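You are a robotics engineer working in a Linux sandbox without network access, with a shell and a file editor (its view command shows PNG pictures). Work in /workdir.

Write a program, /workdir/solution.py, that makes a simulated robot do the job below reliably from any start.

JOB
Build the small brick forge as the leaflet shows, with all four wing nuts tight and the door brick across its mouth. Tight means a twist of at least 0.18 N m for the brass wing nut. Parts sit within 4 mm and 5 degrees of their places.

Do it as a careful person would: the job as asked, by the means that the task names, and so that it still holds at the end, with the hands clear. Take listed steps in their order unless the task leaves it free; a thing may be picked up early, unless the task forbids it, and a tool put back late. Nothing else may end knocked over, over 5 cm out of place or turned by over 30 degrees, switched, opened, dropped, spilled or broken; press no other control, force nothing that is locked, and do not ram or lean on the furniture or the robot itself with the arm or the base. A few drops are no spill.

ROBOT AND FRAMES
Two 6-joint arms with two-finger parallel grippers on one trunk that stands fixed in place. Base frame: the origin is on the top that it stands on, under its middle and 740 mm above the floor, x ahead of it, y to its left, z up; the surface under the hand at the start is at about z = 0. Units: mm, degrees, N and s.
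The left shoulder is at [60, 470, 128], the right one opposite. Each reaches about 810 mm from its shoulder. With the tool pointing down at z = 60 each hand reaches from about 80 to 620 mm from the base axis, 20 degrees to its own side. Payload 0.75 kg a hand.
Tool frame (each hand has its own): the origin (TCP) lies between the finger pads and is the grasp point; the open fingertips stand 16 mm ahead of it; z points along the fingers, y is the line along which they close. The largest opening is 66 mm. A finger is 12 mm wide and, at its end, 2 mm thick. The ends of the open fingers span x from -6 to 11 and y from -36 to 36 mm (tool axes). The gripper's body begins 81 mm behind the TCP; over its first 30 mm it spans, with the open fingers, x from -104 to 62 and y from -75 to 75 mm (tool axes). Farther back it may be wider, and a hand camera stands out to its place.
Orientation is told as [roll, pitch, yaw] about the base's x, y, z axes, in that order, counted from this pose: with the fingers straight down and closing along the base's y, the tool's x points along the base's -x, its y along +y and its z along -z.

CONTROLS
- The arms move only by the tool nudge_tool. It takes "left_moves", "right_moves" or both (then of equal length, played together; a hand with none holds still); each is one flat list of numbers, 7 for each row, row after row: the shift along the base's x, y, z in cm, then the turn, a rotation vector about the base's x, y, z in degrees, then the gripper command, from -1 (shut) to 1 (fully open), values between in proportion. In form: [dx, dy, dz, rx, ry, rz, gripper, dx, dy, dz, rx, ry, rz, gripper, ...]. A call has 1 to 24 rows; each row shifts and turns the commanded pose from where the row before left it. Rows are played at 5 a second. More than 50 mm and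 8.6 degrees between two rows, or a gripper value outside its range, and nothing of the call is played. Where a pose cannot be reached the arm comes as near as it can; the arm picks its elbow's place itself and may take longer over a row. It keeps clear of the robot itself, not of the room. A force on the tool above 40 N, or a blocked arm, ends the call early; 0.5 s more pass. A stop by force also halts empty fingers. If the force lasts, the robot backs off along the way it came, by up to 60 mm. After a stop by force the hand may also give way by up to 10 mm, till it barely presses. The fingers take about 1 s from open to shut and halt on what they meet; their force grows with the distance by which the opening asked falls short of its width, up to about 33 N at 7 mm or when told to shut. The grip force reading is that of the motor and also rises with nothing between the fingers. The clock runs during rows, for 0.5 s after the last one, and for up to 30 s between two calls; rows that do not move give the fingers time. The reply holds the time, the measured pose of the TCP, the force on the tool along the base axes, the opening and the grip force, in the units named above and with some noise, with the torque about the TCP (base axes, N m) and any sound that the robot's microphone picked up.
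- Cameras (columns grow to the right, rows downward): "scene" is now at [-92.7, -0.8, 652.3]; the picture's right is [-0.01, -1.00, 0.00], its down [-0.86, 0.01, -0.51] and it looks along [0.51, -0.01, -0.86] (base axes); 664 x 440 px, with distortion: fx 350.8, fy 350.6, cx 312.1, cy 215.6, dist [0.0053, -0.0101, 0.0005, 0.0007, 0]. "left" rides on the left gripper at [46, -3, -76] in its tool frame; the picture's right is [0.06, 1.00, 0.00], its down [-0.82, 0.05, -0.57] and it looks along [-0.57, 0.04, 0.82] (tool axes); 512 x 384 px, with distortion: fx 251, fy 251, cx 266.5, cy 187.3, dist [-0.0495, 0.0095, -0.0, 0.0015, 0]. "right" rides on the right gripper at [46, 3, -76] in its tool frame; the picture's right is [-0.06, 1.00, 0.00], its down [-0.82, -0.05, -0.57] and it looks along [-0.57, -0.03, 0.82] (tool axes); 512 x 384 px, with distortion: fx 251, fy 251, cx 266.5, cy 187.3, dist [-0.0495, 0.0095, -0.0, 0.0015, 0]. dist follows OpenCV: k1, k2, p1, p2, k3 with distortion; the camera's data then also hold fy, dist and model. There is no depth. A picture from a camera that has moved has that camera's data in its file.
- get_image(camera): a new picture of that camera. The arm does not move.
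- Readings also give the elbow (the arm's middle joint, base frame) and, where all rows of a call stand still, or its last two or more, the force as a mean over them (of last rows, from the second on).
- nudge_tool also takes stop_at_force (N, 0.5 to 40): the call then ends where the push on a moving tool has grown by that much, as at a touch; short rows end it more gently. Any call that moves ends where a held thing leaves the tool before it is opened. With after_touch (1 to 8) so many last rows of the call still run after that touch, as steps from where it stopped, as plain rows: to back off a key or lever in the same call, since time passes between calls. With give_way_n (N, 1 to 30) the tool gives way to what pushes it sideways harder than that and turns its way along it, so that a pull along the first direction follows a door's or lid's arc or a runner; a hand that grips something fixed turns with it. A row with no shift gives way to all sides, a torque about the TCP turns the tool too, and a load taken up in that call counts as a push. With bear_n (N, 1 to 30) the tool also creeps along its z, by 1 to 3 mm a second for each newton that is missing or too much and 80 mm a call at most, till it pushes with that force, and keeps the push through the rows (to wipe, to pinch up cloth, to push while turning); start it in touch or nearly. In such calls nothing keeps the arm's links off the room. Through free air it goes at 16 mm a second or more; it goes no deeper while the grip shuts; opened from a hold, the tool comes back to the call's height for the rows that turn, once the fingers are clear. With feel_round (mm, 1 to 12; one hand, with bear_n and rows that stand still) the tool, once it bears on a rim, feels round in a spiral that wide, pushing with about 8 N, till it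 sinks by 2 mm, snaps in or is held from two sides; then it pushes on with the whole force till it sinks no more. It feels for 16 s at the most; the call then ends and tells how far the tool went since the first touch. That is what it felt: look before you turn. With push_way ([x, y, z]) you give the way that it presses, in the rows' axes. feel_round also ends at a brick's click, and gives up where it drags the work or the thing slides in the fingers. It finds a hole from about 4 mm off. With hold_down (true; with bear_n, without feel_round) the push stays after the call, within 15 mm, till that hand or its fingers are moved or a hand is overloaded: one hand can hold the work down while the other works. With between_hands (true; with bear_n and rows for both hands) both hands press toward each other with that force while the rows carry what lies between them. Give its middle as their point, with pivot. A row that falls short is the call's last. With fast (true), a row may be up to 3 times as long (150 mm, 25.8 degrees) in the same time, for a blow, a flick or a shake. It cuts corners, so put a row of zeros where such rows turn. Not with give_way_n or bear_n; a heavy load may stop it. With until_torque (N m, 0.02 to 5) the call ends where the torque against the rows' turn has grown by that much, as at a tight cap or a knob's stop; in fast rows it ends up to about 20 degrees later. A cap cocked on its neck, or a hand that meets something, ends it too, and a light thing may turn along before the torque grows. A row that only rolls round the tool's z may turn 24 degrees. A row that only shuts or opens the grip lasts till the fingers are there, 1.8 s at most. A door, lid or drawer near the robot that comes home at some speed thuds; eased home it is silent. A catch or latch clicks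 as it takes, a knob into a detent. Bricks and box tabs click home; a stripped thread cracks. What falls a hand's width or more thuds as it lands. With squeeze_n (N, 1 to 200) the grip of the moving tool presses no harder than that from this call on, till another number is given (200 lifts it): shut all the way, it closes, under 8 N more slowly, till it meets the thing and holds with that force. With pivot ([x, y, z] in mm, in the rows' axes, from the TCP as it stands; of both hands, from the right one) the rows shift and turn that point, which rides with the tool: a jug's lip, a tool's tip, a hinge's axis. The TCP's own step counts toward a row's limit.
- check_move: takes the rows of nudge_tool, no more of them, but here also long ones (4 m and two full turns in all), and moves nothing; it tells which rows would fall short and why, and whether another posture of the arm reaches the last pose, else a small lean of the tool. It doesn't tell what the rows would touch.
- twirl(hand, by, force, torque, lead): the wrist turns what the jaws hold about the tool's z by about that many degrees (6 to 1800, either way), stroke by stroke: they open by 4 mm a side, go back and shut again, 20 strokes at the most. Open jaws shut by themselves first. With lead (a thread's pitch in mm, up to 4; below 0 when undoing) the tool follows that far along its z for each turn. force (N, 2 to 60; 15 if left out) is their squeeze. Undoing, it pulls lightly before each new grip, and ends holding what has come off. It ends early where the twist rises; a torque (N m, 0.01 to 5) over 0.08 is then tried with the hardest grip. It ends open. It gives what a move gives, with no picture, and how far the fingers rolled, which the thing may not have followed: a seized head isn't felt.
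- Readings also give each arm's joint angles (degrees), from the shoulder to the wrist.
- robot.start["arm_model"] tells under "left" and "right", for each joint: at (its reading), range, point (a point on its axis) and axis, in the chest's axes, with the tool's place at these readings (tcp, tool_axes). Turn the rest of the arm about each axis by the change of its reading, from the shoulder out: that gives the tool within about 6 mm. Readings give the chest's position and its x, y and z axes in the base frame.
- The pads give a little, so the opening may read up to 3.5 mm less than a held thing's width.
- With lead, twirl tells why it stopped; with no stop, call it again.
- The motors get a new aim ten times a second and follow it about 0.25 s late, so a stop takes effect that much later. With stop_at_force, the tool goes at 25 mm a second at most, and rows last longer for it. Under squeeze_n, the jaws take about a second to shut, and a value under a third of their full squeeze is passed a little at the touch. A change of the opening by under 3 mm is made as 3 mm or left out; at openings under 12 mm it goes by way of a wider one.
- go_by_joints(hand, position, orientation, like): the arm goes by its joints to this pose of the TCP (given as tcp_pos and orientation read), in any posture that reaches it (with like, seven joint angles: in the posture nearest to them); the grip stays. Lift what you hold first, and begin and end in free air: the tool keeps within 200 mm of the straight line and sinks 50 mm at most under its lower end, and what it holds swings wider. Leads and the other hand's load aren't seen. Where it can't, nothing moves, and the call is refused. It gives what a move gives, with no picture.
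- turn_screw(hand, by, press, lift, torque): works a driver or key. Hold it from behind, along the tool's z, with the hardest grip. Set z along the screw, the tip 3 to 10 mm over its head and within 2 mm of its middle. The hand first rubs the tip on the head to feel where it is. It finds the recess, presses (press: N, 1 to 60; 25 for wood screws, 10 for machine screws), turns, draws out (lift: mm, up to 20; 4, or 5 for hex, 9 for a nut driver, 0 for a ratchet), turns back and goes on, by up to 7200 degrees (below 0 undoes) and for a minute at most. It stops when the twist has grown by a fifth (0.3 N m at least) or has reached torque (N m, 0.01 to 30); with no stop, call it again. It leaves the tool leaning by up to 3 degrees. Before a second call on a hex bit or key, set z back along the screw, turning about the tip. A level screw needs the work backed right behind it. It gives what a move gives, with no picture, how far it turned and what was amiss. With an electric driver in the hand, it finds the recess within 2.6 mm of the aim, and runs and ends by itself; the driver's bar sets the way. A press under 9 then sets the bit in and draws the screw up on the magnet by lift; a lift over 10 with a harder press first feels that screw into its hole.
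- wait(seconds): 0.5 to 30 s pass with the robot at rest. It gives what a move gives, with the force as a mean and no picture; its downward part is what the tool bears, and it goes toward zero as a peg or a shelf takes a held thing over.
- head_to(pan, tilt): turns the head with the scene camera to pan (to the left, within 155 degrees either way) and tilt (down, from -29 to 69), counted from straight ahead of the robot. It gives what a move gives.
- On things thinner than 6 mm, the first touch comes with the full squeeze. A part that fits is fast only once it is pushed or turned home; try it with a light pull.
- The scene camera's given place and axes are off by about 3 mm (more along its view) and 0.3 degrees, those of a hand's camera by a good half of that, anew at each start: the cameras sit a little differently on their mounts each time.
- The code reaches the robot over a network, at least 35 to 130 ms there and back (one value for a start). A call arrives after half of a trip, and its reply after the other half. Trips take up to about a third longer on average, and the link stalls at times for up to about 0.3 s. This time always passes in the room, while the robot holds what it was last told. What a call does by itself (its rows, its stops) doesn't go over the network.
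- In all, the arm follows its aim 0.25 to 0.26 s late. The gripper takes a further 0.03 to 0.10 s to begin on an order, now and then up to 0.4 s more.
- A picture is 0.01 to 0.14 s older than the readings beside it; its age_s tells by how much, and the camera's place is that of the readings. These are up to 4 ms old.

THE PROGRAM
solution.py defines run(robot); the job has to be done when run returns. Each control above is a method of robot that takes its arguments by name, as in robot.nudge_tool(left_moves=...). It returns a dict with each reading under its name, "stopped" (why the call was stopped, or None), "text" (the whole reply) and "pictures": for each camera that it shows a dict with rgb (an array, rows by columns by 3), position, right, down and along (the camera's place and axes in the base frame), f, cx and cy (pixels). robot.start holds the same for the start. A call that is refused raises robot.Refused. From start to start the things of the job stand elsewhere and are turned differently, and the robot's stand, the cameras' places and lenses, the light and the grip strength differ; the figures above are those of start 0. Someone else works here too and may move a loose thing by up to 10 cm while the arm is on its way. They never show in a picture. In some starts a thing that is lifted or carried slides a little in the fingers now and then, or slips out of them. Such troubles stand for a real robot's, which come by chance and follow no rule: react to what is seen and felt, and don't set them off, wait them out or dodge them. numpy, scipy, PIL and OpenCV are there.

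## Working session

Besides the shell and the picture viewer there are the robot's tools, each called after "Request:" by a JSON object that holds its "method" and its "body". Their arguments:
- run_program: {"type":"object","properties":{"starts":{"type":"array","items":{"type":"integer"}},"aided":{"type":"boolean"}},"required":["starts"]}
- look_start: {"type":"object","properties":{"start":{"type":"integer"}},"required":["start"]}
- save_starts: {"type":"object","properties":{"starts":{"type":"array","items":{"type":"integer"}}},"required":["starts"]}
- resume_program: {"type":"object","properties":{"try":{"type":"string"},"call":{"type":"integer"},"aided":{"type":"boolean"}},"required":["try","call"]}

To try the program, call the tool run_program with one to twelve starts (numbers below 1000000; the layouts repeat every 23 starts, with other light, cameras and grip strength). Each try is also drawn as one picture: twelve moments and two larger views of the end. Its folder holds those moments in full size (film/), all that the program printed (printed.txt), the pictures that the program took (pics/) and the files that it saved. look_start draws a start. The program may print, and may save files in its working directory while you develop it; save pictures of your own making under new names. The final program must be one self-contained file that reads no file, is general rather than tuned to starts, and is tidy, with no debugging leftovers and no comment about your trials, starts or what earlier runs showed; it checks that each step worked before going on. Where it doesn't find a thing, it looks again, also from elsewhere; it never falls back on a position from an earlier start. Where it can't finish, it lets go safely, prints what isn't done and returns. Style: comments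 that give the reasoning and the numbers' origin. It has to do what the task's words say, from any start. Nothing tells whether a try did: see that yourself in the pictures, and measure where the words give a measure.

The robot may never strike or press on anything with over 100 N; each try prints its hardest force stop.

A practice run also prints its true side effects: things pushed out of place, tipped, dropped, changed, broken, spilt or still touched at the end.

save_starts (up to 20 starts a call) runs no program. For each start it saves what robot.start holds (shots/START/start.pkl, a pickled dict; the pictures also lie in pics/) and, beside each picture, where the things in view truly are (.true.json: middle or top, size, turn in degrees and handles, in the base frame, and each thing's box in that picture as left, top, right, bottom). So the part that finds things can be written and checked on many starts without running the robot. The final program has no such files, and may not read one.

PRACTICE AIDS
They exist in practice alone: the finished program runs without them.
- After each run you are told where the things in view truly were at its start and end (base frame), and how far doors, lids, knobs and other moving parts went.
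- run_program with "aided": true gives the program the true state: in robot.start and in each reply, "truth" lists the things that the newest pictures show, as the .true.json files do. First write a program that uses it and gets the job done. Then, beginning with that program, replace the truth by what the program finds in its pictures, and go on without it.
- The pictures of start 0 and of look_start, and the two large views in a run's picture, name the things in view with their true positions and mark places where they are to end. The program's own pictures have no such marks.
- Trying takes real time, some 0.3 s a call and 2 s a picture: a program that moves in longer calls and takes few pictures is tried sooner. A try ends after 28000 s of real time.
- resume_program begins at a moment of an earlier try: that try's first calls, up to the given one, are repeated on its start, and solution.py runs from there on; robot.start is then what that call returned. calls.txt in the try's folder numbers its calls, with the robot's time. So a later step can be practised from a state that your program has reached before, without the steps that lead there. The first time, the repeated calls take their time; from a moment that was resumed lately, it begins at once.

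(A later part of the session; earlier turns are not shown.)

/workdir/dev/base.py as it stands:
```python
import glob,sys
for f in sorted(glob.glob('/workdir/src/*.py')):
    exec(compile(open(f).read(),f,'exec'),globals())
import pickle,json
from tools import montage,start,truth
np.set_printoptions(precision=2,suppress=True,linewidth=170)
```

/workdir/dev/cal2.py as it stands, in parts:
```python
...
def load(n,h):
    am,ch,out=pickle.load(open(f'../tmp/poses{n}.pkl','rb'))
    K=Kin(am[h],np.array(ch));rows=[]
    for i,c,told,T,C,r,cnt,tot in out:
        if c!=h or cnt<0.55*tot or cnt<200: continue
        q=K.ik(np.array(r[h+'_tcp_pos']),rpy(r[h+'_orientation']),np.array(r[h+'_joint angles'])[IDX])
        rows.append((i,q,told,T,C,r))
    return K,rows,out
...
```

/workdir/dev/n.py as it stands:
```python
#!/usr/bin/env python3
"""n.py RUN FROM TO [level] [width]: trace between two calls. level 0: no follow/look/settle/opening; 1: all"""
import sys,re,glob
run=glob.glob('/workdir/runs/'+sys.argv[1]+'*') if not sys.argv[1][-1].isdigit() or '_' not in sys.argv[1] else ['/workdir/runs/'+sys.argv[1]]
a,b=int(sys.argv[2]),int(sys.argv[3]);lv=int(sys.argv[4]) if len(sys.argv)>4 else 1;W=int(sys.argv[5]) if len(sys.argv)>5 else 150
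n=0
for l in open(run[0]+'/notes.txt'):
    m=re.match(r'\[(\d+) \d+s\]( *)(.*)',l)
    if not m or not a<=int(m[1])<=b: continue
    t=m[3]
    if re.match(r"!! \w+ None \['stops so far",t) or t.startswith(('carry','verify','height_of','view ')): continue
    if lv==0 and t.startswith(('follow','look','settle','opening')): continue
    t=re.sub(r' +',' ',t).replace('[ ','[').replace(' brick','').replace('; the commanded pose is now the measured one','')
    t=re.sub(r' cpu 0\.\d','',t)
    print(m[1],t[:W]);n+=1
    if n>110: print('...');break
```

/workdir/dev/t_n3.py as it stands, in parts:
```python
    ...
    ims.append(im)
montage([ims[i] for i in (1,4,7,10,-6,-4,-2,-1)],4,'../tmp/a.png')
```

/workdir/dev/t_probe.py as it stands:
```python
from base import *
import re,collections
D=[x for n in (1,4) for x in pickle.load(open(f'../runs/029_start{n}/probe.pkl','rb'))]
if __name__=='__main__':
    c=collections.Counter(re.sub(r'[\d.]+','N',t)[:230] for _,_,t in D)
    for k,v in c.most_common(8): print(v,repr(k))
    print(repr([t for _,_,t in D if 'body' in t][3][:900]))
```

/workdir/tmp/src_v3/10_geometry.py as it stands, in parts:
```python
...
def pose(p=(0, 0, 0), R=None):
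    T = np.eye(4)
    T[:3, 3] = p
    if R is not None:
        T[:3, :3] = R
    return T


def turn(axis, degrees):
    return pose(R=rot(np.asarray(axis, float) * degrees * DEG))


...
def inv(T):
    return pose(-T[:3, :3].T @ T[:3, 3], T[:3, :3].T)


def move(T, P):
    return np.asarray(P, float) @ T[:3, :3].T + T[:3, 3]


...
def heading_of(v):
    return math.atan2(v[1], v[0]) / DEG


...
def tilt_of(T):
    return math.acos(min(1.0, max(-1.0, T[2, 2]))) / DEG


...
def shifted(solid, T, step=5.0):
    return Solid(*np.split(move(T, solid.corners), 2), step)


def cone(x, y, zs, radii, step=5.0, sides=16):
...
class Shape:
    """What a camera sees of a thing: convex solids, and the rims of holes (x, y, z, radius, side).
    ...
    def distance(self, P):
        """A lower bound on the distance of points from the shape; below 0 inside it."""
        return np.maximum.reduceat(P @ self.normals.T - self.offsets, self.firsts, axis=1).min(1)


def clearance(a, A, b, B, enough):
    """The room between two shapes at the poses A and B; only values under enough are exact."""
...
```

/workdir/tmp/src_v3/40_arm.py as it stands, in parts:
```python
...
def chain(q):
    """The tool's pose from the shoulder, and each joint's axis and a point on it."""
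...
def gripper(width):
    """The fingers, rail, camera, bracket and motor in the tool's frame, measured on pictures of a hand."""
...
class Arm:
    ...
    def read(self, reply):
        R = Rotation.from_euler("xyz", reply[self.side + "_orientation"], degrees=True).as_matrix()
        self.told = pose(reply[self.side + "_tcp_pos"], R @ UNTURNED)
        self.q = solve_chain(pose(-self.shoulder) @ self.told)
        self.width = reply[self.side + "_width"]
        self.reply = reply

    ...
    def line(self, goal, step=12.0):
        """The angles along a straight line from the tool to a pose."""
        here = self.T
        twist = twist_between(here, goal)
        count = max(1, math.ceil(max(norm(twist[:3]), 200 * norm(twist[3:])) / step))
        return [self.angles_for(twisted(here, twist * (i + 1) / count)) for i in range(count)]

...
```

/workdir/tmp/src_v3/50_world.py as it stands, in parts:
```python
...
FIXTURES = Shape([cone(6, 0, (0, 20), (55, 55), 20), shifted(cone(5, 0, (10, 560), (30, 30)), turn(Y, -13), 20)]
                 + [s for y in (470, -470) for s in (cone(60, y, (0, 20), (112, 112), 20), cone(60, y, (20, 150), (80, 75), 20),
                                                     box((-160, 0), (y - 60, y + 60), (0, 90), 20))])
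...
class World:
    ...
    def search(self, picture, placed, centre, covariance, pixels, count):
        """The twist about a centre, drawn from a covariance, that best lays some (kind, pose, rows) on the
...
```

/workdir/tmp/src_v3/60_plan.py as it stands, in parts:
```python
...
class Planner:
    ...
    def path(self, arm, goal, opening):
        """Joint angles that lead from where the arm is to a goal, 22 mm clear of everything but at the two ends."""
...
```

```bash
cd /workdir/dev; cat > t_probe2.py <<'P'
from t_probe import *
sh=np.array([60,-470,128.])
P=lambda q:pose(sh)@chain(q)[0]
S=[]
for post,qs,t in D:
    m=re.search(r"\(row (\d+): the arm would meet",t)
    if m:
        n=int(m[1])
        if n>6: S.append((post,qs[n-2],qs[n-1]))
print(len(S),sum(s[0] for s in S))
g=gripper(50)
def parts(q):
    T=P(q);_,_,pts=chain(q);el,wr=sh+pts[2],sh+pts[3]
    return T,el,wr
if __name__=='__main__':
  for post in (True,False):
    print('post' if post else 'foot')
    rows=[]
    for p,a,b in S:
        if p!=post: continue
        q=(a+b)/2;T,el,wr=parts(q);c=np.array([6,0,0]) if post else np.array([60,-470,0])
        pts=move(T,g.skin);d=FIXTURES.distance(pts);i=d.argmin()
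        rows.append([d[i],*g.skin[i],norm(pts[i,:2]-c[:2]),pts[i,2],heading_of(pts[i]-c),q[1],q[2],q[4],norm(wr[:2]-c[:2]),wr[2],norm(T[:2,3]-c[:2]),T[2,3],180-tilt_of(T)])
    rows=np.array(rows);rows=rows[np.argsort(rows[:,0])]
    print(np.percentile(rows[:,0],[0,10,25,50,75,90,95,100]))
    print('   d  toolxyz      r z head   q2 q3 q5  wr wz  tr tz lean')
    for r in rows[::max(1,len(rows)//30)]: print(' '.join(f'{v:5.0f}' for v in r))
P
python3 t_probe2.py
```

```text
552 161
post
[-25.59 -16.42  -7.75   3.19   7.55  10.08  11.38  25.39]
   d  toolxyz      r z head   q2 q3 q5  wr wz  tr tz lean
  -26    36    46  -167    33   156  -177    27    96    82    73   202   116    25    28
  -22   -95   -29  -150    67   270  -175     7   102    71   103   320   103   120     0
  -20   -32   -76  -112    47   212   169    19    88    56    37   305    64   120    22
  -17    32    76   -86    40   225  -177     7   103    27    96   317    84   200    54
  -14     9    76  -112    44   172  -159    13   106    61   101   260   101    60     0
  -12  -106    29  -101    27   116   140    32    86    63    89   215    89    15     0
  -10   -83   -29  -150    57   210  -161    14   105    61    82   260    82    60     0
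   -9   -32    76   -81    30    96  -137    18   109    53   111   215   111    15     0
   -8   -27    76   -81    27   100  -129    16   111    56    95   222   110    25    10
   -7    36    -8  -190    25   175  -149    28    96    82    30   201   121    25    28
   -5  -112   -29  -101     6   107   -97    21   103    59   102   222   132    25     9
   -3    -9   -76  -112    42   137  -140    15   112    54   107   225   107    25     0
   -1   -72   -29  -150    64   175  -161    16   109    54   103   225   103    25     0
   -1    -6   -28    16    54    18   -86    19   122    54   199   163    85    25    46
    1   -13    35    -4    55    19    11    38    73    68    85   215    85    15     0
    2     9    76   -81    34   106  -115    15   111    54    98   225    98    25     0
    3   -32   -76   -81    29    98  -103    14   116    50   112   214   108    15     5
    4   -13   -35    -4    58    19    17    31    87    62    87   215    87    15     0
    4    32    76   -96    26    98   -93    16   119    47   122   189   124    60    50
    5   -30    51   -52    44   116  -127    12   108    50    93   257    61    60    10
    5   -18    76   -81    14   141    90    29    86    46   102   238    90    60    27
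    6   -15    36    -9    61    23   -49    26    96    63    79   214    92    15     5
    6   -12   -33     0    61    25   -54    17   109    55    93   225    93    25     0
    7   -15   -36    -9    62    27   -42    14   117    29   125   208    95    25    24
    8   -15   -36    -9    62    24     5    36    77    66    98   215    98    15     0
    8    32    76   -81    33   112  -102    20   106    64   110   217   102    25    16
    8   -16   -38   -13    63    28   -28    23   101    56   104   215   104    15     0
    9    12    33     0    63    25   -14    28    90    62    97   225    97    25     0
    9    13   -35    -4    64    29   -41    18   106    56   100   225   100    25     0
   10   -27   -76   -81    38    96  -101    16   111    52   105   215   105    15     0
   11   -20   -41   -23    64    31   -39    20   108    57    80   206   110    15    17
   12    13    35    -4    67    28   -49    18   108    51   102   224   102    25     5
   25     6    28    16    50    45    32    36    84    69   207   184    78    60    52
foot
[-33.97  -9.93   4.4   12.77  19.2   22.98  25.43  31.59]
   d  toolxyz      r z head   q2 q3 q5  wr wz  tr tz lean
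  -34  -112   -29  -101    40   116     2   -21   157    44   156   215   156    15     0
  -25  -112    29  -119    50   118     2   -21   157    37   155   213   181    15     8
  -17  -112    29  -101    58   116   106   -21   156    44   159   215   159    15     0
  -10     7   -28    14    95    10    -2     7   143    74   247   158   108    15    44
   -6     7    25    14   106     6   111    -6   149    64   209   193   119    15    27
   -0   -95   -29  -101    70   150    21   -14   150    60   193   216   137    25    17
    1     6    28    16   114    21   111    16   136    83   279   132   146    25    57
    3    36    46  -151    79   145    -2   -37   168    29    91   205   215    60    43
    5   -32   -76   -81    80   140    15   -29   151    57   159   260   163    60     2
    8    36   -46  -167    83   154    -0   -25   164    27   125   199   192    15    23
    9     8   -30     9   120    26    80     9   142    76   251   152   152    25    50
   10     8    30     9   121    28    82    16   139    81   266   126   153    25    60
   11   -32   -76   -81    85   141    33   -28   151    58   164   260   163    60     1
   11  -112   -29  -101    24   161     7   -35   155    60   138   260   138    60     0
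   12   -27    76   -81    89   108     3   -20   154    48   170   224   167    25     4
   13    10   -31     5   125    29    47     6   141    74   256   170   157    25    44
   13   -18    76   -81    90    96    -3   -19   155    44   168   215   168    15     0
   14     0   -76   -81    91    96     4   -19   155    44   167   215   167    15     0
   15    32    76   -81    93    96    67   -18   154    44   172   215   172    15     0
   16    32    76   -81    92   106    96   -21   154    47   168   225   168    25     0
   17    13    35    -4   128    37    38     2   145    69   235   174   163    25    42
   18   -23    44   -32   130    36    69   -14   154    47   178   202   178    15    21
   19    32   -76   -81    95    96   104   -17   153    43   177   215   177    15     0
   19     9    76   -81    96   132    21   -23   151    59   174   246   177    60    22
   20    20    41   -23   132    38    26   -18   154    44   172   215   172    15     0
   21    32    76  -112    97   115    78   -16   155    40   172   208   190    15    15
   22    32    76   -81    97   147   132   -20   147    66   193   252   157    60    16
   23    21    42   -27   135    42   -19   -17   153    43   177   215   177    15     0
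   24    -9    76   -81   102   106    44   -19   152    46   178   225   178    25     0
   26   -21   -42   -27   137    42    77   -16   153    43   180   215   180    15     0
   32    32   -76   -96   110    96    45   -12   153    48   186   202   203    25    28
```

```bash
cd /workdir/dev; cat > t_probe3.py <<'P'
from t_probe2 import *
from scipy.optimize import least_squares
import matplotlib;matplotlib.use('Agg');import matplotlib.pyplot as plt
fig,ax=plt.subplots(2,3,figsize=(16,10))
for row,post in enumerate((True,False)):
    c=np.array([6,0,0]) if post else np.array([60,-470,0])
    # where the body axis is in the tool frame for upright tools, by height
    for p,a,b in S:
        if p!=post: continue
        q=(a+b)/2;T,el,wr=parts(q)
        if tilt_of(T)>179.5:
            v=move(inv(T),[c[0],c[1],T[2,3]]);ax[row,0].scatter(v[0],v[1],c={15:'r',25:'orange',60:'g',120:'b',200:'k'}[round(T[2,3])],s=12)
    ax[row,0].set_aspect('equal');ax[row,0].grid()
    # envelope of the hand at the boundary
    for k,(sel,col) in enumerate((((0,),'r'),((4,5,6,7),'g'),((1,),'b'),((2,),'orange'),((3,),'k'))):
        for p,a,b in S:
            if p!=post: continue
            T=P((a+b)/2);sk=Shape([g.solids[i] for i in sel]).skin if p is S[0][0] and 0 else np.vstack([[e[0] for e in g.solids[i].edges] for i in sel]);pts=move(T,sk)
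            ax[row,1 if k<3 else 2].plot(norm(pts[:,:2]-c[:2],axis=1),pts[:,2],',',c=col)
    for k in (1,2): ax[row,k].set_xlim(0,200);ax[row,k].set_ylim(0,350);ax[row,k].grid()
plt.tight_layout();plt.savefig('../tmp/a.png',dpi=80)
P
python3 t_probe3.py 2>&1 | tail -3
```

```text
    import matplotlib;matplotlib.use('Agg');import matplotlib.pyplot as plt
    ^^^^^^^^^^^^^^^^^
ModuleNotFoundError: No module named 'matplotlib'
```

View /workdir/tmp/a.png

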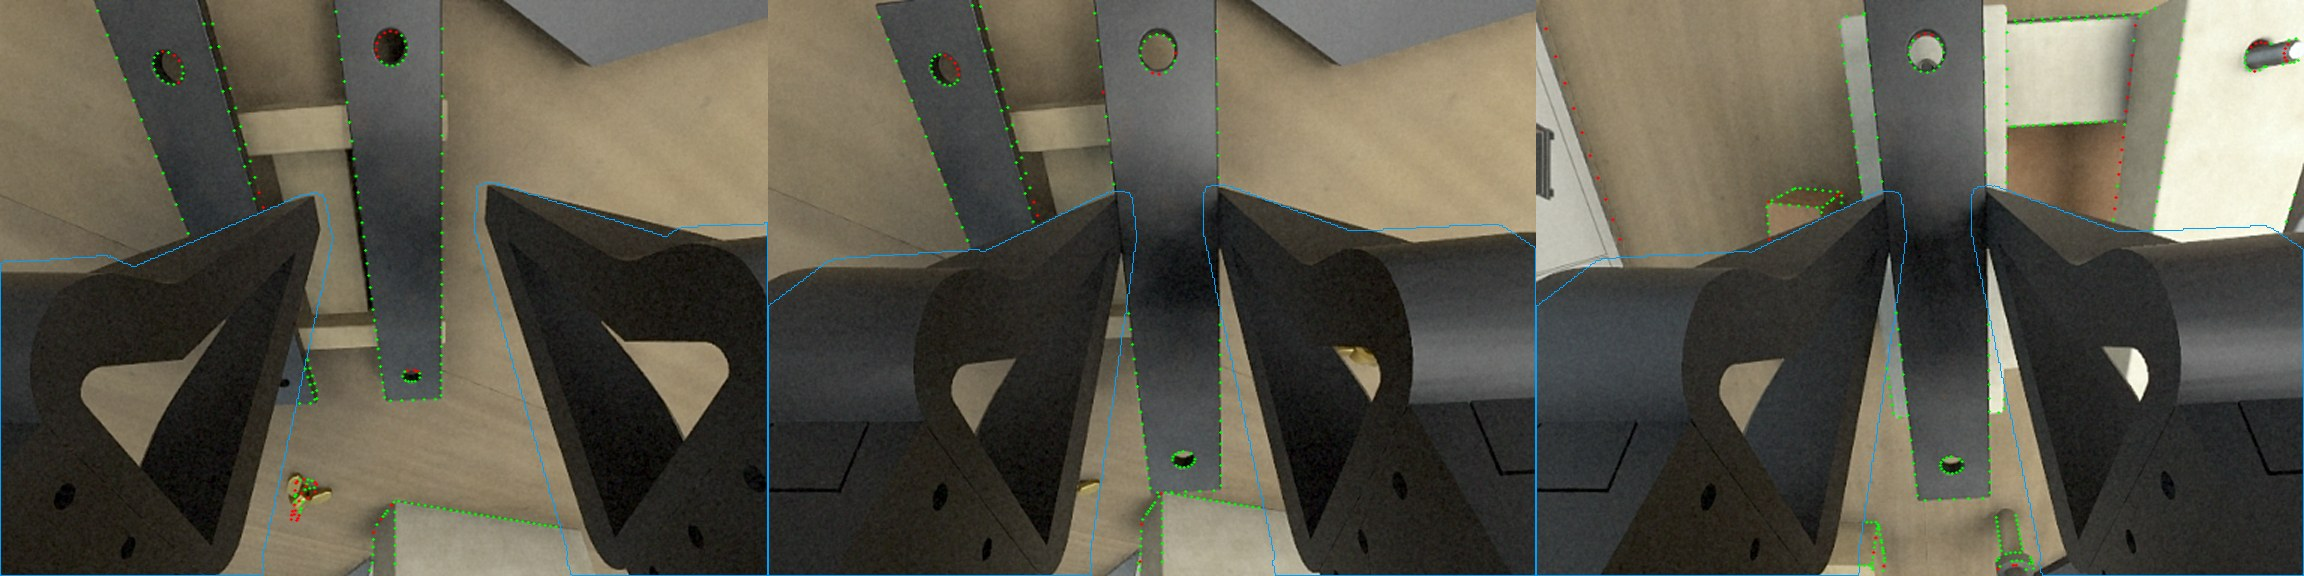

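```bash
cd /workdir/dev; cat > t_probe3.py <<'P'
from t_probe2 import *
rows=[]
for row,post in enumerate((True,False)):
    c=np.array([6,0,0]) if post else np.array([60,-470,0])
    A,B,C=[np.full((480,480,3),255,np.uint8) for _ in range(3)]
    for k in range(0,481,50):
        for im in (B,C): cv2.line(im,(k*2,0),(k*2,480),(200,200,200));cv2.line(im,(0,479-int(k*1.5)),(480,479-int(k*1.5)),(200,200,200))
    for k in range(-200,201,50): cv2.line(A,(240+k,0),(240+k,480),(200,200,200));cv2.line(A,(0,240+k),(480,240+k),(200,200,200))
    for p,a,b in S:
        if p!=post: continue
        q=(a+b)/2;T,el,wr=parts(q)
        if tilt_of(T)>179.5:
            v=move(inv(T),[c[0],c[1],T[2,3]]);cv2.circle(A,(int(240+v[0]),int(240-v[1])),3,{15:(0,0,255),25:(0,160,255),60:(0,160,0),120:(255,0,0),200:(0,0,0)}[round(T[2,3])],-1)
    for k,(sel,col) in enumerate((((0,),(0,0,255)),((4,5,6,7),(0,160,0)),((1,),(255,0,0)),((2,),(0,160,255)),((3,),(0,0,0)))):
        sk=np.vstack([[e[0] for e in g.solids[i].edges] for i in sel])
        for p,a,b in S:
            if p!=post: continue
            pts=move(P((a+b)/2),sk);u=(2*norm(pts[:,:2]-c[:2],axis=1)).astype(int);v=(479-1.5*pts[:,2]).astype(int);ok=(u<480)&(v>=0)&(v<480)
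            (B if k<3 else C)[v[ok],u[ok]]=col
    rows.append(np.hstack([A,B,C]))
cv2.imwrite('../tmp/a.png',np.vstack(rows))
P
python3 t_probe3.py 2>&1 | tail -3
```

```text
552 161
```

View /workdir/tmp/a.png

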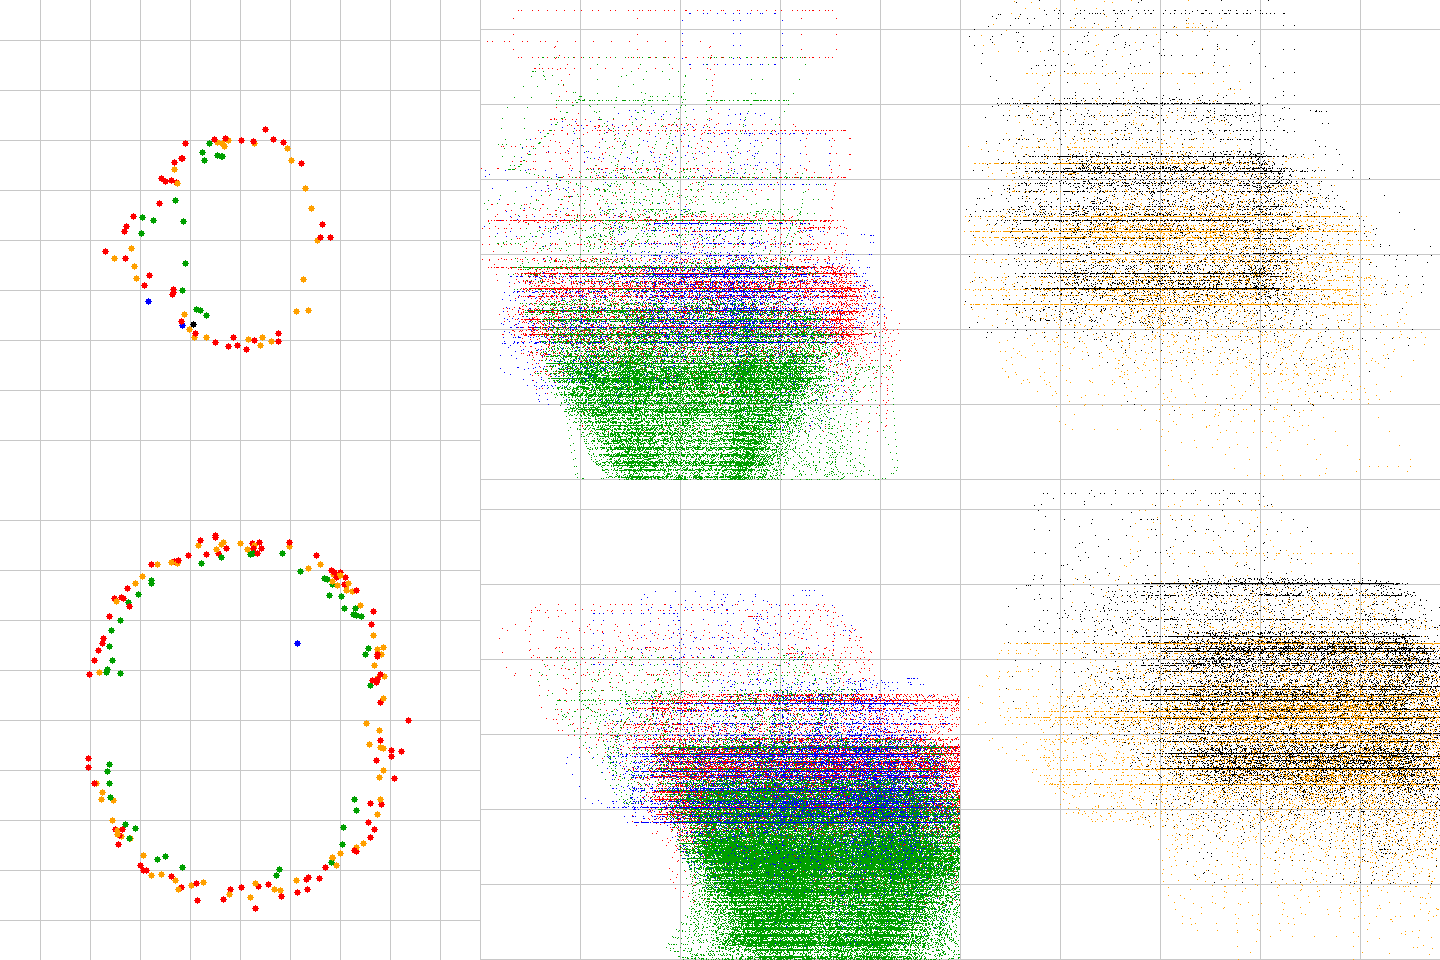

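```bash
cd /workdir/dev; cat > t_probe4.py <<'P'
from t_probe2 import *
def K(a,b,c,d,e,h):
    return Shape([cone(6, 0, (0, 22), (a,a), 20), shifted(cone(5, 0, (10, 560), (b,b)), turn(Y, -13), 20),cone(60,-470,(0,25),(c,c),20),cone(60,-470,(25,h),(d,e),20)])
def room(k,q):
    T=P(q);r=clearance(g,T,k,np.eye(4),40)
    tool,_,pts=chain(q);balls=sh+np.vstack([np.linspace(pts[2],pts[3],8)[1:],pts[3]+45*tool[:3,2]])
    return min(r,k.distance(balls).min()-45)
for par in ((55,30,112,80,75,150),(66,38,130,100,100,165),(68,40,135,102,100,170),(70,42,138,105,105,180)):
    k=K(*par)
    for post in (True,False):
        r=np.array([room(k,b) for p,a,b in S if p==post]);print(par,post,np.percentile(r,[10,25,50,75,90,95,98,100]).round())
k=K(68,40,135,102,100,170)
for p,a,b in S:
    if room(k,b)>3: T=P(b);print(p,round(room(k,b)),b.round(),T[:3,3].round(),round(180-tilt_of(T)))
P
python3 t_probe4.py 2>&1 | tail -30
```

```text
552 161
(55, 30, 112, 80, 75, 150) True [-20. -11.  -1.   4.   7.   8.  10.  20.]
(55, 30, 112, 80, 75, 150) False [-12.   1.   9.  15.  19.  21.  24.  27.]
(66, 38, 130, 100, 100, 165) True [-28. -19.  -9.  -4.  -1.   1.   3.  15.]
(66, 38, 130, 100, 100, 165) False [-33. -19. -12.  -5.  -1.   3.   8.  15.]
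(68, 40, 135, 102, 100, 170) True [-29. -21. -10.  -5.  -2.  -1.   1.  14.]
(68, 40, 135, 102, 100, 170) False [-35. -20. -12.  -7.  -2.   2.   7.  15.]
(70, 42, 138, 105, 105, 180) True [-31. -23. -11.  -7.  -4.  -3.  -0.  12.]
(70, 42, 138, 105, 105, 180) False [-40. -25. -17. -11.  -6.  -2.   3.  12.]
False 4 [  15.   -7.  154.   47.   50. -136.] [ 191. -320.   15.] 34
False 5 [  17.    6.  148.   46.   68. -157.] [ 151. -303.   25.] 52
False 4 [ 75.   0. 149. -42.  64. 151.] [ 212. -367.   25.] 44
False 10 [ 51.  -7. 141.  -1.  81.  -2.] [ 141. -376.   60.] 35
True 4 [ 81.  29. 113.  49.  79.  34.] [ -37. -144.   15.] 57
False 11 [ 35.  -3. 140. -19.  81. 161.] [ 203. -447.   60.] 42
False 15 [ 35. -10. 142.  12.  76.  18.] [ 152. -358.   60.] 29
True 14 [  72.   36.   85.   57.   68. -113.] [65. 46. 60.] 52
False 5 [ 53. -13. 153. -38.  48. 122.] [ 240. -384.   25.] 28
True 9 [ 95.   6. 121. -13.  29.  26.] [ 50. -58.  60.] 25
False 5 [ 18. -15. 153.  19.  42.  82.] [ 223. -371.   15.] 12
False 6 [ 42. -12. 152. -23.  47. 120.] [ 229. -396.   15.] 17
False 9 [134. -13. 157. -54.  31. -75.] [ -31. -258.   15.] 29
False 9 [  27.  -10.  153.   38.   47. -126.] [ 174. -309.   15.] 27
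False 5 [106.  -1. 139. -15.  83. 165.] [  74. -332.   60.] 44
False 7 [106. -15. 152.   0.  43.  85.] [   9. -291.   15.] 0
False 5 [ 93. -16. 152.  -0.  43. -98.] [  51. -287.   15.] 0
False 4 [-23. -13. 152.  30.  52.  53.] [ 243. -463.   25.] 24
False 9 [ 91.  10. 138. -23.  89. 166.] [ 137. -351.   60.] 59
False 11 [122.  12. 131. -11.  93.  -8.] [  20. -334.   60.] 57
```

```bash
cd /workdir; python3 - <<'P'
import json,glob
print(open('start0/pics/000_scene.json').read()[:300])
d=json.load(open(glob.glob('shots/0/pics/*scene*.true.json')[0]))
print(type(d), (d.keys() if isinstance(d,dict) else len(d)))
L=d if isinstance(d,list) else d.get('things')
for t in L:
    if 'door' in t['name'] or 'base' in t['name'] or 'short' in t['name']: print(t)
P
ls tmp | head -80 | tr '\n' ' '; for s in 1 4 5 6 8; do python3 dev/n.py 028_start$s 900 1010 1 200 | grep -A14 "place Goal.*38\.[0-9 ]*\].*True" | tail -16 | grep -E "place|settle|contact|TROUBLE|look"; echo; done
```

```text
{"position": [-92.7, -0.8, 652.3], "right": [-0.012, -0.9999, 0.0], "down": [-0.8604, 0.0103, -0.5095], "along": [0.5094, -0.0061, -0.8605], "f": 350.8, "cx": 312.1, "cy": 215.6, "fy": 350.6, "dist": [0.0053, -0.0101, 0.0005, 0.0007, 0], "model": "radial", "age_s": 0.03}
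<class 'dict'> dict_keys(['time_s', 'things'])
{'name': 'forge base', 'centre': [196.0, -31.0, 74.0], 'size': [190.0, 227.0, 148.0], 'yaw': -88.0, 'tilt': 0, 'foot_top_z': [0.0, 148.0], 'box': [279, 182, 383, 313]}
{'name': 'short brick', 'centre': [526.0, 230.0, 16.0], 'size': [78.0, 36.0, 32.0], 'yaw': -132.0, 'tilt': 0, 'foot_top_z': [0.0, 32.0], 'box': [199, 115, 234, 147]}
{'name': 'short brick', 'centre': [391.0, -128.0, 16.0], 'size': [78.0, 36.0, 32.0], 'yaw': 66.0, 'tilt': 0, 'foot_top_z': [0.0, 32.0], 'box': [348, 159, 387, 189]}
{'name': 'door brick', 'centre': [359.0, 24.0, 37.0], 'size': [110.0, 32.0, 73.0], 'yaw': -97.0, 'tilt': 0, 'foot_top_z': [0.0, 73.0], 'box': [273, 167, 326, 198]}
a.png b.png c.png ck fingers.pkl m.png m0.png m1.png n.txt o1.txt p1.txt p2.txt pa.txt pb.txt poses.pkl poses23.pkl poses3.pkl poses6.pkl s0.png s2.png src_v1 src_v2 src_v3 v.png v4.pkl 
948 place Goal(<[221.8 -125.5 38. ] y-89 t0> True) Stop(right <[219. -125.5 113.5] y1 t160> o26 d0)
950 look right corr [-0.2 0. 0.2] 0.0 roof b:0.10 strap:0.28 wall b:0.82 wall b:0.54 wall b:0.50 wall b:0.80 base:0.78 wing n:1.00 door b*:0.89(1.3,1.1)
952 look right corr [0.2 -0.1 0.1] 0.1 roof b:0.36 strap:0.57 wing n:0.97 base:0.68 wall b:0.69 wall b:0.62 wall b:0.59 wall b:0.67 door b*:0.91
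952 settle [-0. -0.3 0.1 -0.2 -0.2 -0.2] -> [-0.01 -0.26 0.12 -0.23 -0.2 -0.18] 0 calls
953 follow 1 6 contact lag [-0.9 0.1 -0.5] at [219.4 -126. 115. ] q3 110 F [0.1, -4.6, -1.6] w 19.2
954 follow 1 9 contact lag [-0.4 -0.3 0.1] at [218.7 -125.3 115.3] q3 111 F [3.4, 11.0, -5.1] w 19.2
955 look right corr [0. 0.1 0.1] 0.0 roof b:0.26 strap:0.65 base:0.86 wall b:0.64 wall b:0.70 wall b:0.83 wall b:0.76 door b*:0.91(0.7,0.5)
955 settle [-0.5 -0.3 0.2 0.2 -0.6 -0.1] -> [-0.49 -0.34 0.18 0.24 -0.55 -0.11] 0 calls
956 follow 1 9.0 contact lag [-0.9 -0.2 -2.2] at [219.6 -125.2 114.8] q3 111 F [-1.1, -4.2, 1.4] w 19.2
958 check_place right door@[221.8 -125.5 38. ]/-89 <[-96. -0. 38.] y-90 t0>
```

View /workdir/start0/pics/000_scene.png

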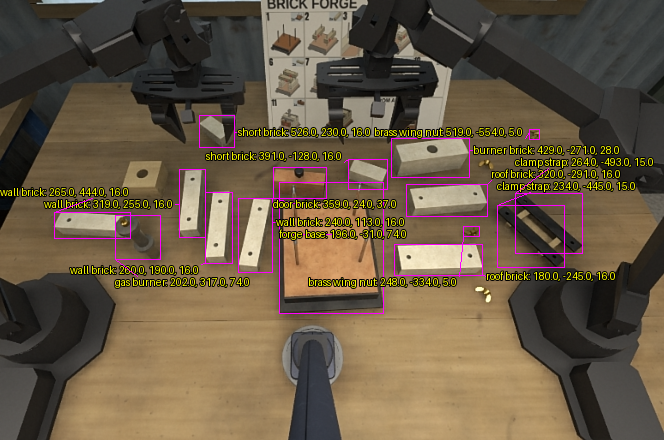

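```bash
cd /workdir; for s in 6 4; do c=$(grep "CHECKPOINT step 16" runs/028_start$s/notes.txt | sed 's/.*call //'); python3 dev/n.py 028_start$s $c 1100 1 210 | grep -vE "^[0-9]+ (follow [0-9]+ (14|42)|rescue|step|CHECK)" | sed -E 's/(roof b|wall b|strap|wing n|burner|short ):[0-9.]+(\([0-9.,]+\))? ?//g' | tail -42; echo; done; ls shots | head -40 | tr '\n' ' '; ls dev runs/00[1-3]* | head -70 | tr '\n' ' '
```

```text
967 look scene base:0.86
967 route [0.8,Stop(left <[274.2 257.5 75.3] y-104 t160> o39 d0),Goal(<[202.8 -53.6 37.9] y-88 t0> True),Stop(left <[199.7 -53.6 113.4] y2 t160> o26 d0)] cpu 1.1
967 pick door@[273.5 254.7 -0.1]/166 Stop(left <[274.2 257.5 75.3] y-104 t160> o39 d0)
970 look left corr [0.2 0. 0.2] 0.1 door b:0.92
972 look left corr [-0. -0. -0.2] 0.0 door b:0.91
973 settle [0.1 -1.2 0. -0.4 -0.1 -0.3] -> [0.09 -1.19 0.03 -0.38 -0.05 -0.3 ] 0 calls
974 follow 3 10 contact lag [-0.7 1.9 -0.6] at [275.3 255. 77.9] q3 131 F [1.0, -0.8, 4.2] w 39.1
976 settle [-0.7 1.9 -2.6 0.3 -0.1 0.5] -> [0.31 0.42 0.88 0. -0.07 0.04] 2 calls
977 opening (0,) 19.4 30.6
979 look left corr [0. -0. 0.] 0.0 door b*:0.93(0.9,0.6)
979 place Goal(<[202.8 -53.6 37.9] y-88 t0> True) Stop(left <[199.7 -53.6 113.4] y2 t160> o26 d0)
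982 follow 10 30 lag [0.7 1.3 7.6] at [181.7 -55.4 134.3] q3 53 F [2.0, -22.7, -1.6] w 19.0
983 look left corr [-0.3 -0.2 -0.1] 0.1 base:0.94 door b*:0.77(1.2,0.7)
983 thread_in left . 8.073048974090376
984 follow 2 10 lag [1. 0.6 1.7] at [199.9 -54.1 123.4] q3 57 F [2.3, -16.8, 0.6] w 19.0
985 look left corr [0. 0.1 0.2] 0.0 base:0.68 door b*:0.77(2.9,0.8)
988 settle [1.4 0.3 4.3 -0.3 1. 0.8] -> [-0.41 -0.03 1.07 0.01 -0.05 0.08] 3 calls
989 follow 1 6 contact lag [0.1 -0. -0.8] at [203.1 -53.1 117.7] q3 56 F [-0.6, 3.8, 0.5] w 19.0
990 follow 1 9 contact lag [0.4 0.3 0.5] at [202.4 -53.6 117.3] q3 57 F [2.8, -18.0, 0.7] w 19.0
991 look left corr [0.1 0.1 -0. ] 0.0 base:0.66 door b*:0.60(0.7,0.5)
991 settle [-0.5 0.4 1.1 -0.1 -0.2 -0.6] -> [-0.48 0.36 1.14 -0.11 -0.16 -0.65] 0 calls
992 follow 1 9.0 contact lag [0.5 0.3 -1.6] at [201.9 -53.8 117. ] q3 57 F [-0.4, 3.6, 3.2] w 19.0
993 opening (25.8,) 25.8 0.1
994 check_place left door@[202.8 -53.6 37.9]/-88 <[-96. 0. 38.] y-90 t0>
995 look left corr [0.1 -0. -0.1] 0.0 base:0.89 door b:0.96(2.9,0.1)
995 finish
997 END [('base@[298.7 -50. -0. ]/2', False), ('leaflet@[554.1 6.3 -0. ]/-1', False), ('holder@[434.5 366.2 -0. ]/-178', False), ('wall@[296.7 8.8 85.9]/2', True), ('wall@[301.2 -108.5 85.8]/2', True), ('wall@[295.

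918 follow 3 10 contact lag [0.2 0.4 0.1] at [424.2 439.4 76.1] q3 81 F [2.6, 0.0, 3.1] w 38.6
919 settle [0.2 0.4 -1.9 0.1 0. -0.1] -> [0.5 0.23 0.74 0.02 0.2 -0.09] 1 calls
920 opening (0,) 19.2 33.3
922 look left corr [-0. -0. -0.] 0.0 door b*:0.94(1.0,0.8)
922 place Goal(<[222.1 -125.5 38. ] y-89 t0> True) Stop(left <[217.6 -123. 112.4] y-29 t145> o26 d0)
924 follow 10 30 lag [1.6 -2.6 7.2] at [198.6 -121.3 133.9] q3 51 F [1.6, -21.3, -2.0] w 19.2
925 look left corr [-0.2 -0.1 -0.5] 0.1 base:0.62 door b*:0.39
925 TROUBLE the door sits badly in the fingers
925 recover
928 route [3.2548318643978593,Stop(left <[197.3 -120.9 142.4] y-30 t147> o0 d0),Goal(<[161.5 92.6 0. ] y-56 t0> False),Stop(left <[159.8 92.6 73.7] y5 t160> o26 d0)] cpu 2.0
928 place Goal(<[161.5 92.6 0. ] y-56 t0> False) Stop(left <[159.8 92.6 73.7] y5 t160> o26 d0)
929 follow 8 30 lag [-2.5 1.1 -0.5] at [162.3 91.5 100.3] q3 104 F [0.3, -1.3, 1.3] w 19.2
930 follow 3 9 lag [-2.6 0.6 -1.5] at [162.4 92. 77.2] q3 107 F [1.5, -1.6, 4.0] w 19.2
931 follow 1 9.0 contact lag [-2. 0.5 -3.1] at [164.3 92.1 75.8] q3 107 F [-0.1, 2.2, 6.7] w 19.2
932 opening (25.8,) 26.2 0.0
934 look scene base:0.97 
934 route [0.8,Stop(right <[158.9 90.8 75.5] y34 t160> o39 d0),Goal(<[222.1 -125.5 38. ] y-89 t0> True),Stop(right <[219. -125.5 113.5] y1 t160> o26 d0)] cpu 1.0
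934 pick door@[161.5 92.6 0. ]/-56 Stop(right <[158.9 90.8 75.5] y34 t160> o39 d0)
939 look right corr [-1.2 -0.3 -0.4] 0.0 base:0.72 door b:1.00(6.0,2.8)
941 look right corr [0. -0.1 -0.1] 0.0 base:0.67 door b:0.91
942 settle [-0.3 0.1 0.7 0.4 -0.2 0.2] -> [-0.31 0.09 0.67 0.41 -0.15 0.24] 0 calls
943 follow 3 10 contact lag [-0.4 0.7 -1. ] at [165.4 91. 78.5] q3 64 F [0.4, 1.7, 2.8] w 38.6
945 settle [-0.4 0.6 -3.1 -0.4 0.1 -0. ] -> [0.11 0.67 -0.28 -0.53 0.16 -0.35] 2 calls
946 opening (0,) 19.2 32.4
948 look right corr [0. -0. 0.] 0.0 base:0.68 door b*:0.87(0.9,1.0)
948 place Goal(<[221.8 -125.5 38. ] y-89 t0> True) Stop(right <[219. -125.5 113.5] y1 t160> o26 d0)
949 follow 8 30 lag [1.4 -0.7 0.2] at [199.1 -125.7 143.5] q3 108 F [-0.7, 1.5, 1.5] w 19.2
950 look right corr [-0.2 0. 0.2] 0.0 base:0.78 door b*:0.89(1.3,1.1)
950 thread_in right . 7.98633665229449
951 follow 3 10 lag [-0. -0.3 0.3] at [218.5 -125.5 125.3] q3 110 F [-0.3, 0.9, 0.6] w 19.2
952 look right corr [0.2 -0.1 0.1] 0.1 base:0.68 door b*:0.91
952 settle [-0. -0.3 0.1 -0.2 -0.2 -0.2] -> [-0.01 -0.26 0.12 -0.23 -0.2 -0.18] 0 calls
953 follow 1 6 contact lag [-0.9 0.1 -0.5] at [219.4 -126. 115. ] q3 110 F [0.1, -4.6, -1.6] w 19.2
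954 follow 1 9 contact lag [-0.4 -0.3 0.1] at [218.7 -125.3 115.3] q3 111 F [3.4, 11.0, -5.1] w 19.2
955 look right corr [0. 0.1 0.1] 0.0 base:0.86 door b*:0.91(0.7,0.5)
955 settle [-0.5 -0.3 0.2 0.2 -0.6 -0.1] -> [-0.49 -0.34 0.18 0.24 -0.55 -0.11] 0 calls
956 follow 1 9.0 contact lag [-0.9 -0.2 -2.2] at [219.6 -125.2 114.8] q3 111 F [-1.1, -4.2, 1.4] w 19.2
957 opening (25.8,) 26.2 0.0
958 check_place right door@[221.8 -125.5 38. ]/-89 <[-96. -0. 38.] y-90 t0>
959 look right corr [-0.2 -0.1 -0.3] 0.0 base:0.97 door b:0.89(2.0,0.4)
959 finish
961 END [('base@[317.8 -123.6 -0. ]/1', False), ('leaflet@[552.2 -80. 0. ]/2', False), ('holder@[421.5 318.9 -0. ]/1', False), ('wall@[317.3 -63.7 86.1]/1', True), ('wall@[316.5 -64.4 54.3]/2', True), ('wall@[318.6

0 1 10 11 12 13 14 15 16 17 18 19 2 20 21 22 23 24 25 3 4 5 6 7 8 9 dev: CAP ba.py ba2.py ba3.py ba4.py ba5.py base.py cal.py cal2.py cal3.py cal4.py cal5.py col.py e1.py e2.py ed.py fin.py fin2.py fin3.py harness.py hold.py kin.py lf.py lf2.py mk.sh mv.py n.py t_b2.py t_b3.py t_burner.py t_dbg.py t_detect.py t_door.py t_ik.py t_ik2.py t_n1.py t_n2.py t_n3.py t_plan.py t_probe.py t_probe2.py t_probe3.py t_probe4.py t_sag.py tools.py viz.py x1.py x2.py x3.py x4.py x5.py xlib.py  runs/002_start1: pics 
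```

```bash
cd /workdir; cat dev/lf2.py | head -40; ls runs | head -30 | tr '\n' ' '; ls runs/001*/pics | head -40 | tr '\n' ' '
```

```text
from base import *
for n,c in ((3,[(233,53),(389,53),(376,162),(244,163)]),(6,[(230,49),(393,52),(381,165),(239,165)]),(23,[(265,30),(461,32),(440,168),(270,166)])):
    L=pickle.load(open(f'../runs/007_start{n}/log.pkl','rb'));p=Picture(L[4][2]['pictures']['scene']);T=pickle.load(open(f'../tmp/poses{n}.pkl','rb'))[2][0][3]
    r=p.rays(c)@T[:3,:3].T;on=lambda r,z:T[:3,3]+r*((z-T[2,3])/r[:,2])[:,None]
    B=on(r[2:],2);w=norm(B[0]-B[1]);zs=np.arange(100,400);z=zs[np.argmin([abs(norm(np.diff(on(r[:2],z),axis=0))-w) for z in zs])]
    print(B.round().tolist(),w.round(),on(r[:2],z).round().tolist())
    blk={3:[(151,180),(179,180),(173,197),(143,198)],6:[(164,177),(192,177),(187,193),(157,194)],23:[(131,187),(166,187),(158,208),(121,208)]}[n]
    print('  block',on(p.rays(blk)@T[:3,:3].T,40).round().tolist())
ims=[]
L=pickle.load(open(f'../runs/007_start3/log.pkl','rb'));out=pickle.load(open(f'../tmp/poses3.pkl','rb'))[2]
for c in ([360,370,25],[230,-355,10],[640,0,120]):
  cand=[]
  for i,cam,told,T,*_ in out:
    p=Picture(L[i][2]['pictures'][cam]);Q=move(inv(T),c);u=p.project(Q)
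    if cam!='scene' and Q[2]>0 and (50<u[0]<460 and 45<u[1]<110 or 200<u[0]<330 and 45<u[1]<335): cand.append((norm(Q),i,p,u))
  for dd,i,p,u in sorted(cand,key=lambda x:x[0])[:3]:
    print(i,round(dd),u.round());r=75;im=cv2.getRectSubPix(p.rgb,(2*r,2*r),tuple(u));ims.append((255*(im/255.)**0.7).astype(np.uint8))
montage(ims,5,'../tmp/a.png',2.2)
002_start1 004_start0 005_start0 006_start0 006_start23 006_start46 006_start69 007_start23 007_start3 007_start6 008_start1 008_start7 009_start1 009_start7 010_start1 011_start1 012_start1 013_start1 014_start1 015_start1 015_start7 016_start1 017_start1 018_start1 019_start1 020_start1 021_start1 022_start1 023_start1 024_start1 ls: cannot access 'runs/001*/pics': No such file or directory
```

```bash
cd /workdir; for d in runs/004_start0 runs/005_start0 runs/006_start0; do echo $d; ls $d | head; ls $d/pics | grep png | wc -l; done; cat dev/tools.py | head -30; python3 - <<'P'
import sys,glob;sys.path.insert(0,'dev')
import cv2,numpy as np
fs=sorted(glob.glob('runs/004_start0/pics/*.png'))+sorted(glob.glob('runs/005_start0/pics/*.png'))
print(len(fs))
ims=[]
for i,f in enumerate(fs[:48]):
    im=cv2.resize(cv2.imread(f),(200,150));cv2.putText(im,f[5:8]+' '+f.split('/')[-1][:7],(2,12),0,0.45,(0,255,255));ims.append(im)
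while len(ims)%8: ims.append(ims[0]*0)
cv2.imwrite('tmp/a.png',np.vstack([np.hstack(ims[i:i+8]) for i in range(0,len(ims),8)]))
P
```

```text
runs/004_start0
calls.txt
film
film.png
pics
printed.txt
solution.py
13
runs/005_start0
calls.txt
film
film.png
log.pkl
pics
printed.txt
solution.py
40
runs/006_start0
calls.txt
film
film.png
log.pkl
pics
printed.txt
solution.py
7
import json,pickle,cv2,numpy as np
from scipy.spatial.transform import Rotation as Rot
np.set_printoptions(precision=2,suppress=True,linewidth=170)
class Cam:
    def __init__(s,d):
        s.p=np.array(d['position'],float)
        R=np.array([d['right'],d['down'],d['along']],float).T
        u,_,v=np.linalg.svd(R); s.R=u@v
        s.K=np.array([[d['f'],0,d['cx']],[0,d['fy'],d['cy']],[0,0,1.]]); s.dist=np.array(d['dist'],float)
        s.rgb=d.get('rgb')
    def proj(s,P):
        P=np.atleast_2d(np.array(P,float)); Q=(P-s.p)@s.R
        return cv2.projectPoints(Q,np.zeros(3),np.zeros(3),s.K,s.dist)[0][:,0]
    def ray(s,uv):
        uv=np.atleast_2d(np.array(uv,float))
        n=cv2.undistortPoints(uv[:,None],s.K,s.dist)[:,0]
        return np.c_[n,np.ones(len(n))]@s.R.T
    def onz(s,uv,z):
        r=s.ray(uv); return s.p+r*((z-s.p[2])/r[:,2])[:,None]
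def load(path):
    d=json.load(open(path+'.json')); d['rgb']=cv2.imread(path+'.png')[:,:,::-1].copy(); return Cam(d)
def start(n): return pickle.load(open(f'/workdir/shots/{n}/start.pkl','rb'))
def truth(n):
    seen={}
    for c in ['scene','left','right']:
        for t in json.load(open(f'/workdir/shots/{n}/pics/000_{c}.true.json'))['things']: seen[(t['name'],tuple(t['centre']))]=t
    return list(seen.values())
def montage(ims,cols,path,scale=1):
    ims=[cv2.resize(i,None,fx=scale,fy=scale,interpolation=cv2.INTER_CUBIC) if scale!=1 else i for i in ims]
    H=max(i.shape[0] for i in ims);W=max(i.shape[1] for i in ims)
53
```

View /workdir/tmp/a.png

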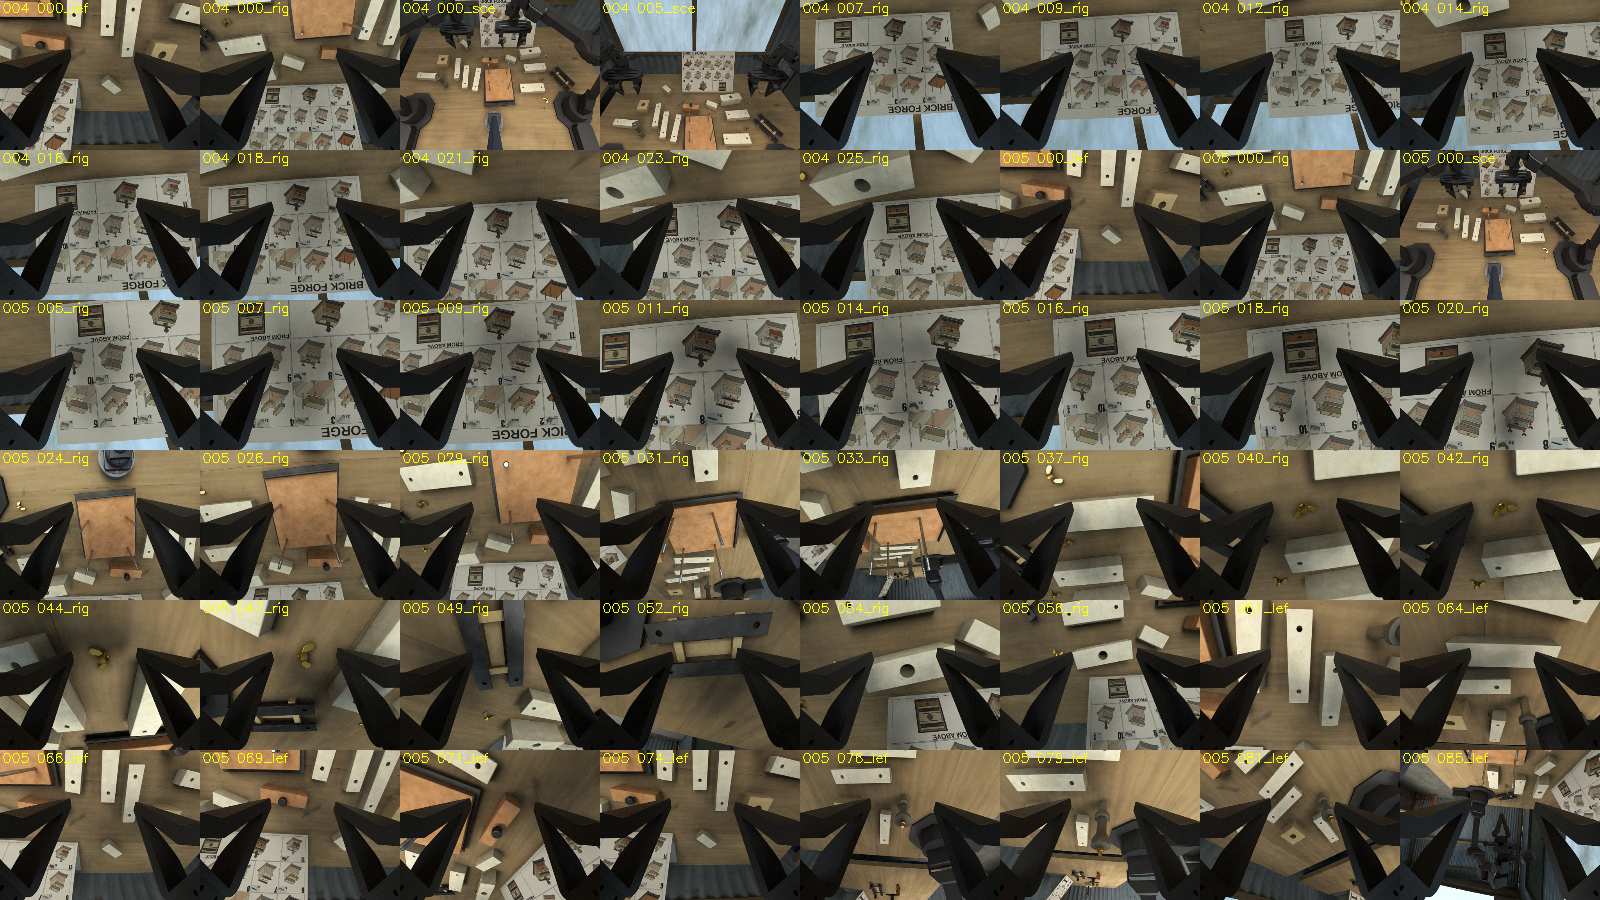

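```bash
cd /workdir/dev; cat > lf3.py <<'P'
from tools import *
outs=[]
ref=None
for n in ('018','016','014','007'):
    c=load(f'../runs/005_start0/pics/{n}_right');im=cv2.undistort(c.rgb,c.K,c.dist)
    g=cv2.cvtColor(im,cv2.COLOR_RGB2GRAY).astype(np.float32)
    if ref is None:
        cv2.imwrite('../tmp/a.png',cv2.resize((255*(im[40:220,180:360,::-1]/160.).clip(0,1)**0.7).astype(np.uint8),None,fx=6,fy=6,interpolation=cv2.INTER_CUBIC));break
P
python3 lf3.py
```

```text
(no output)
```

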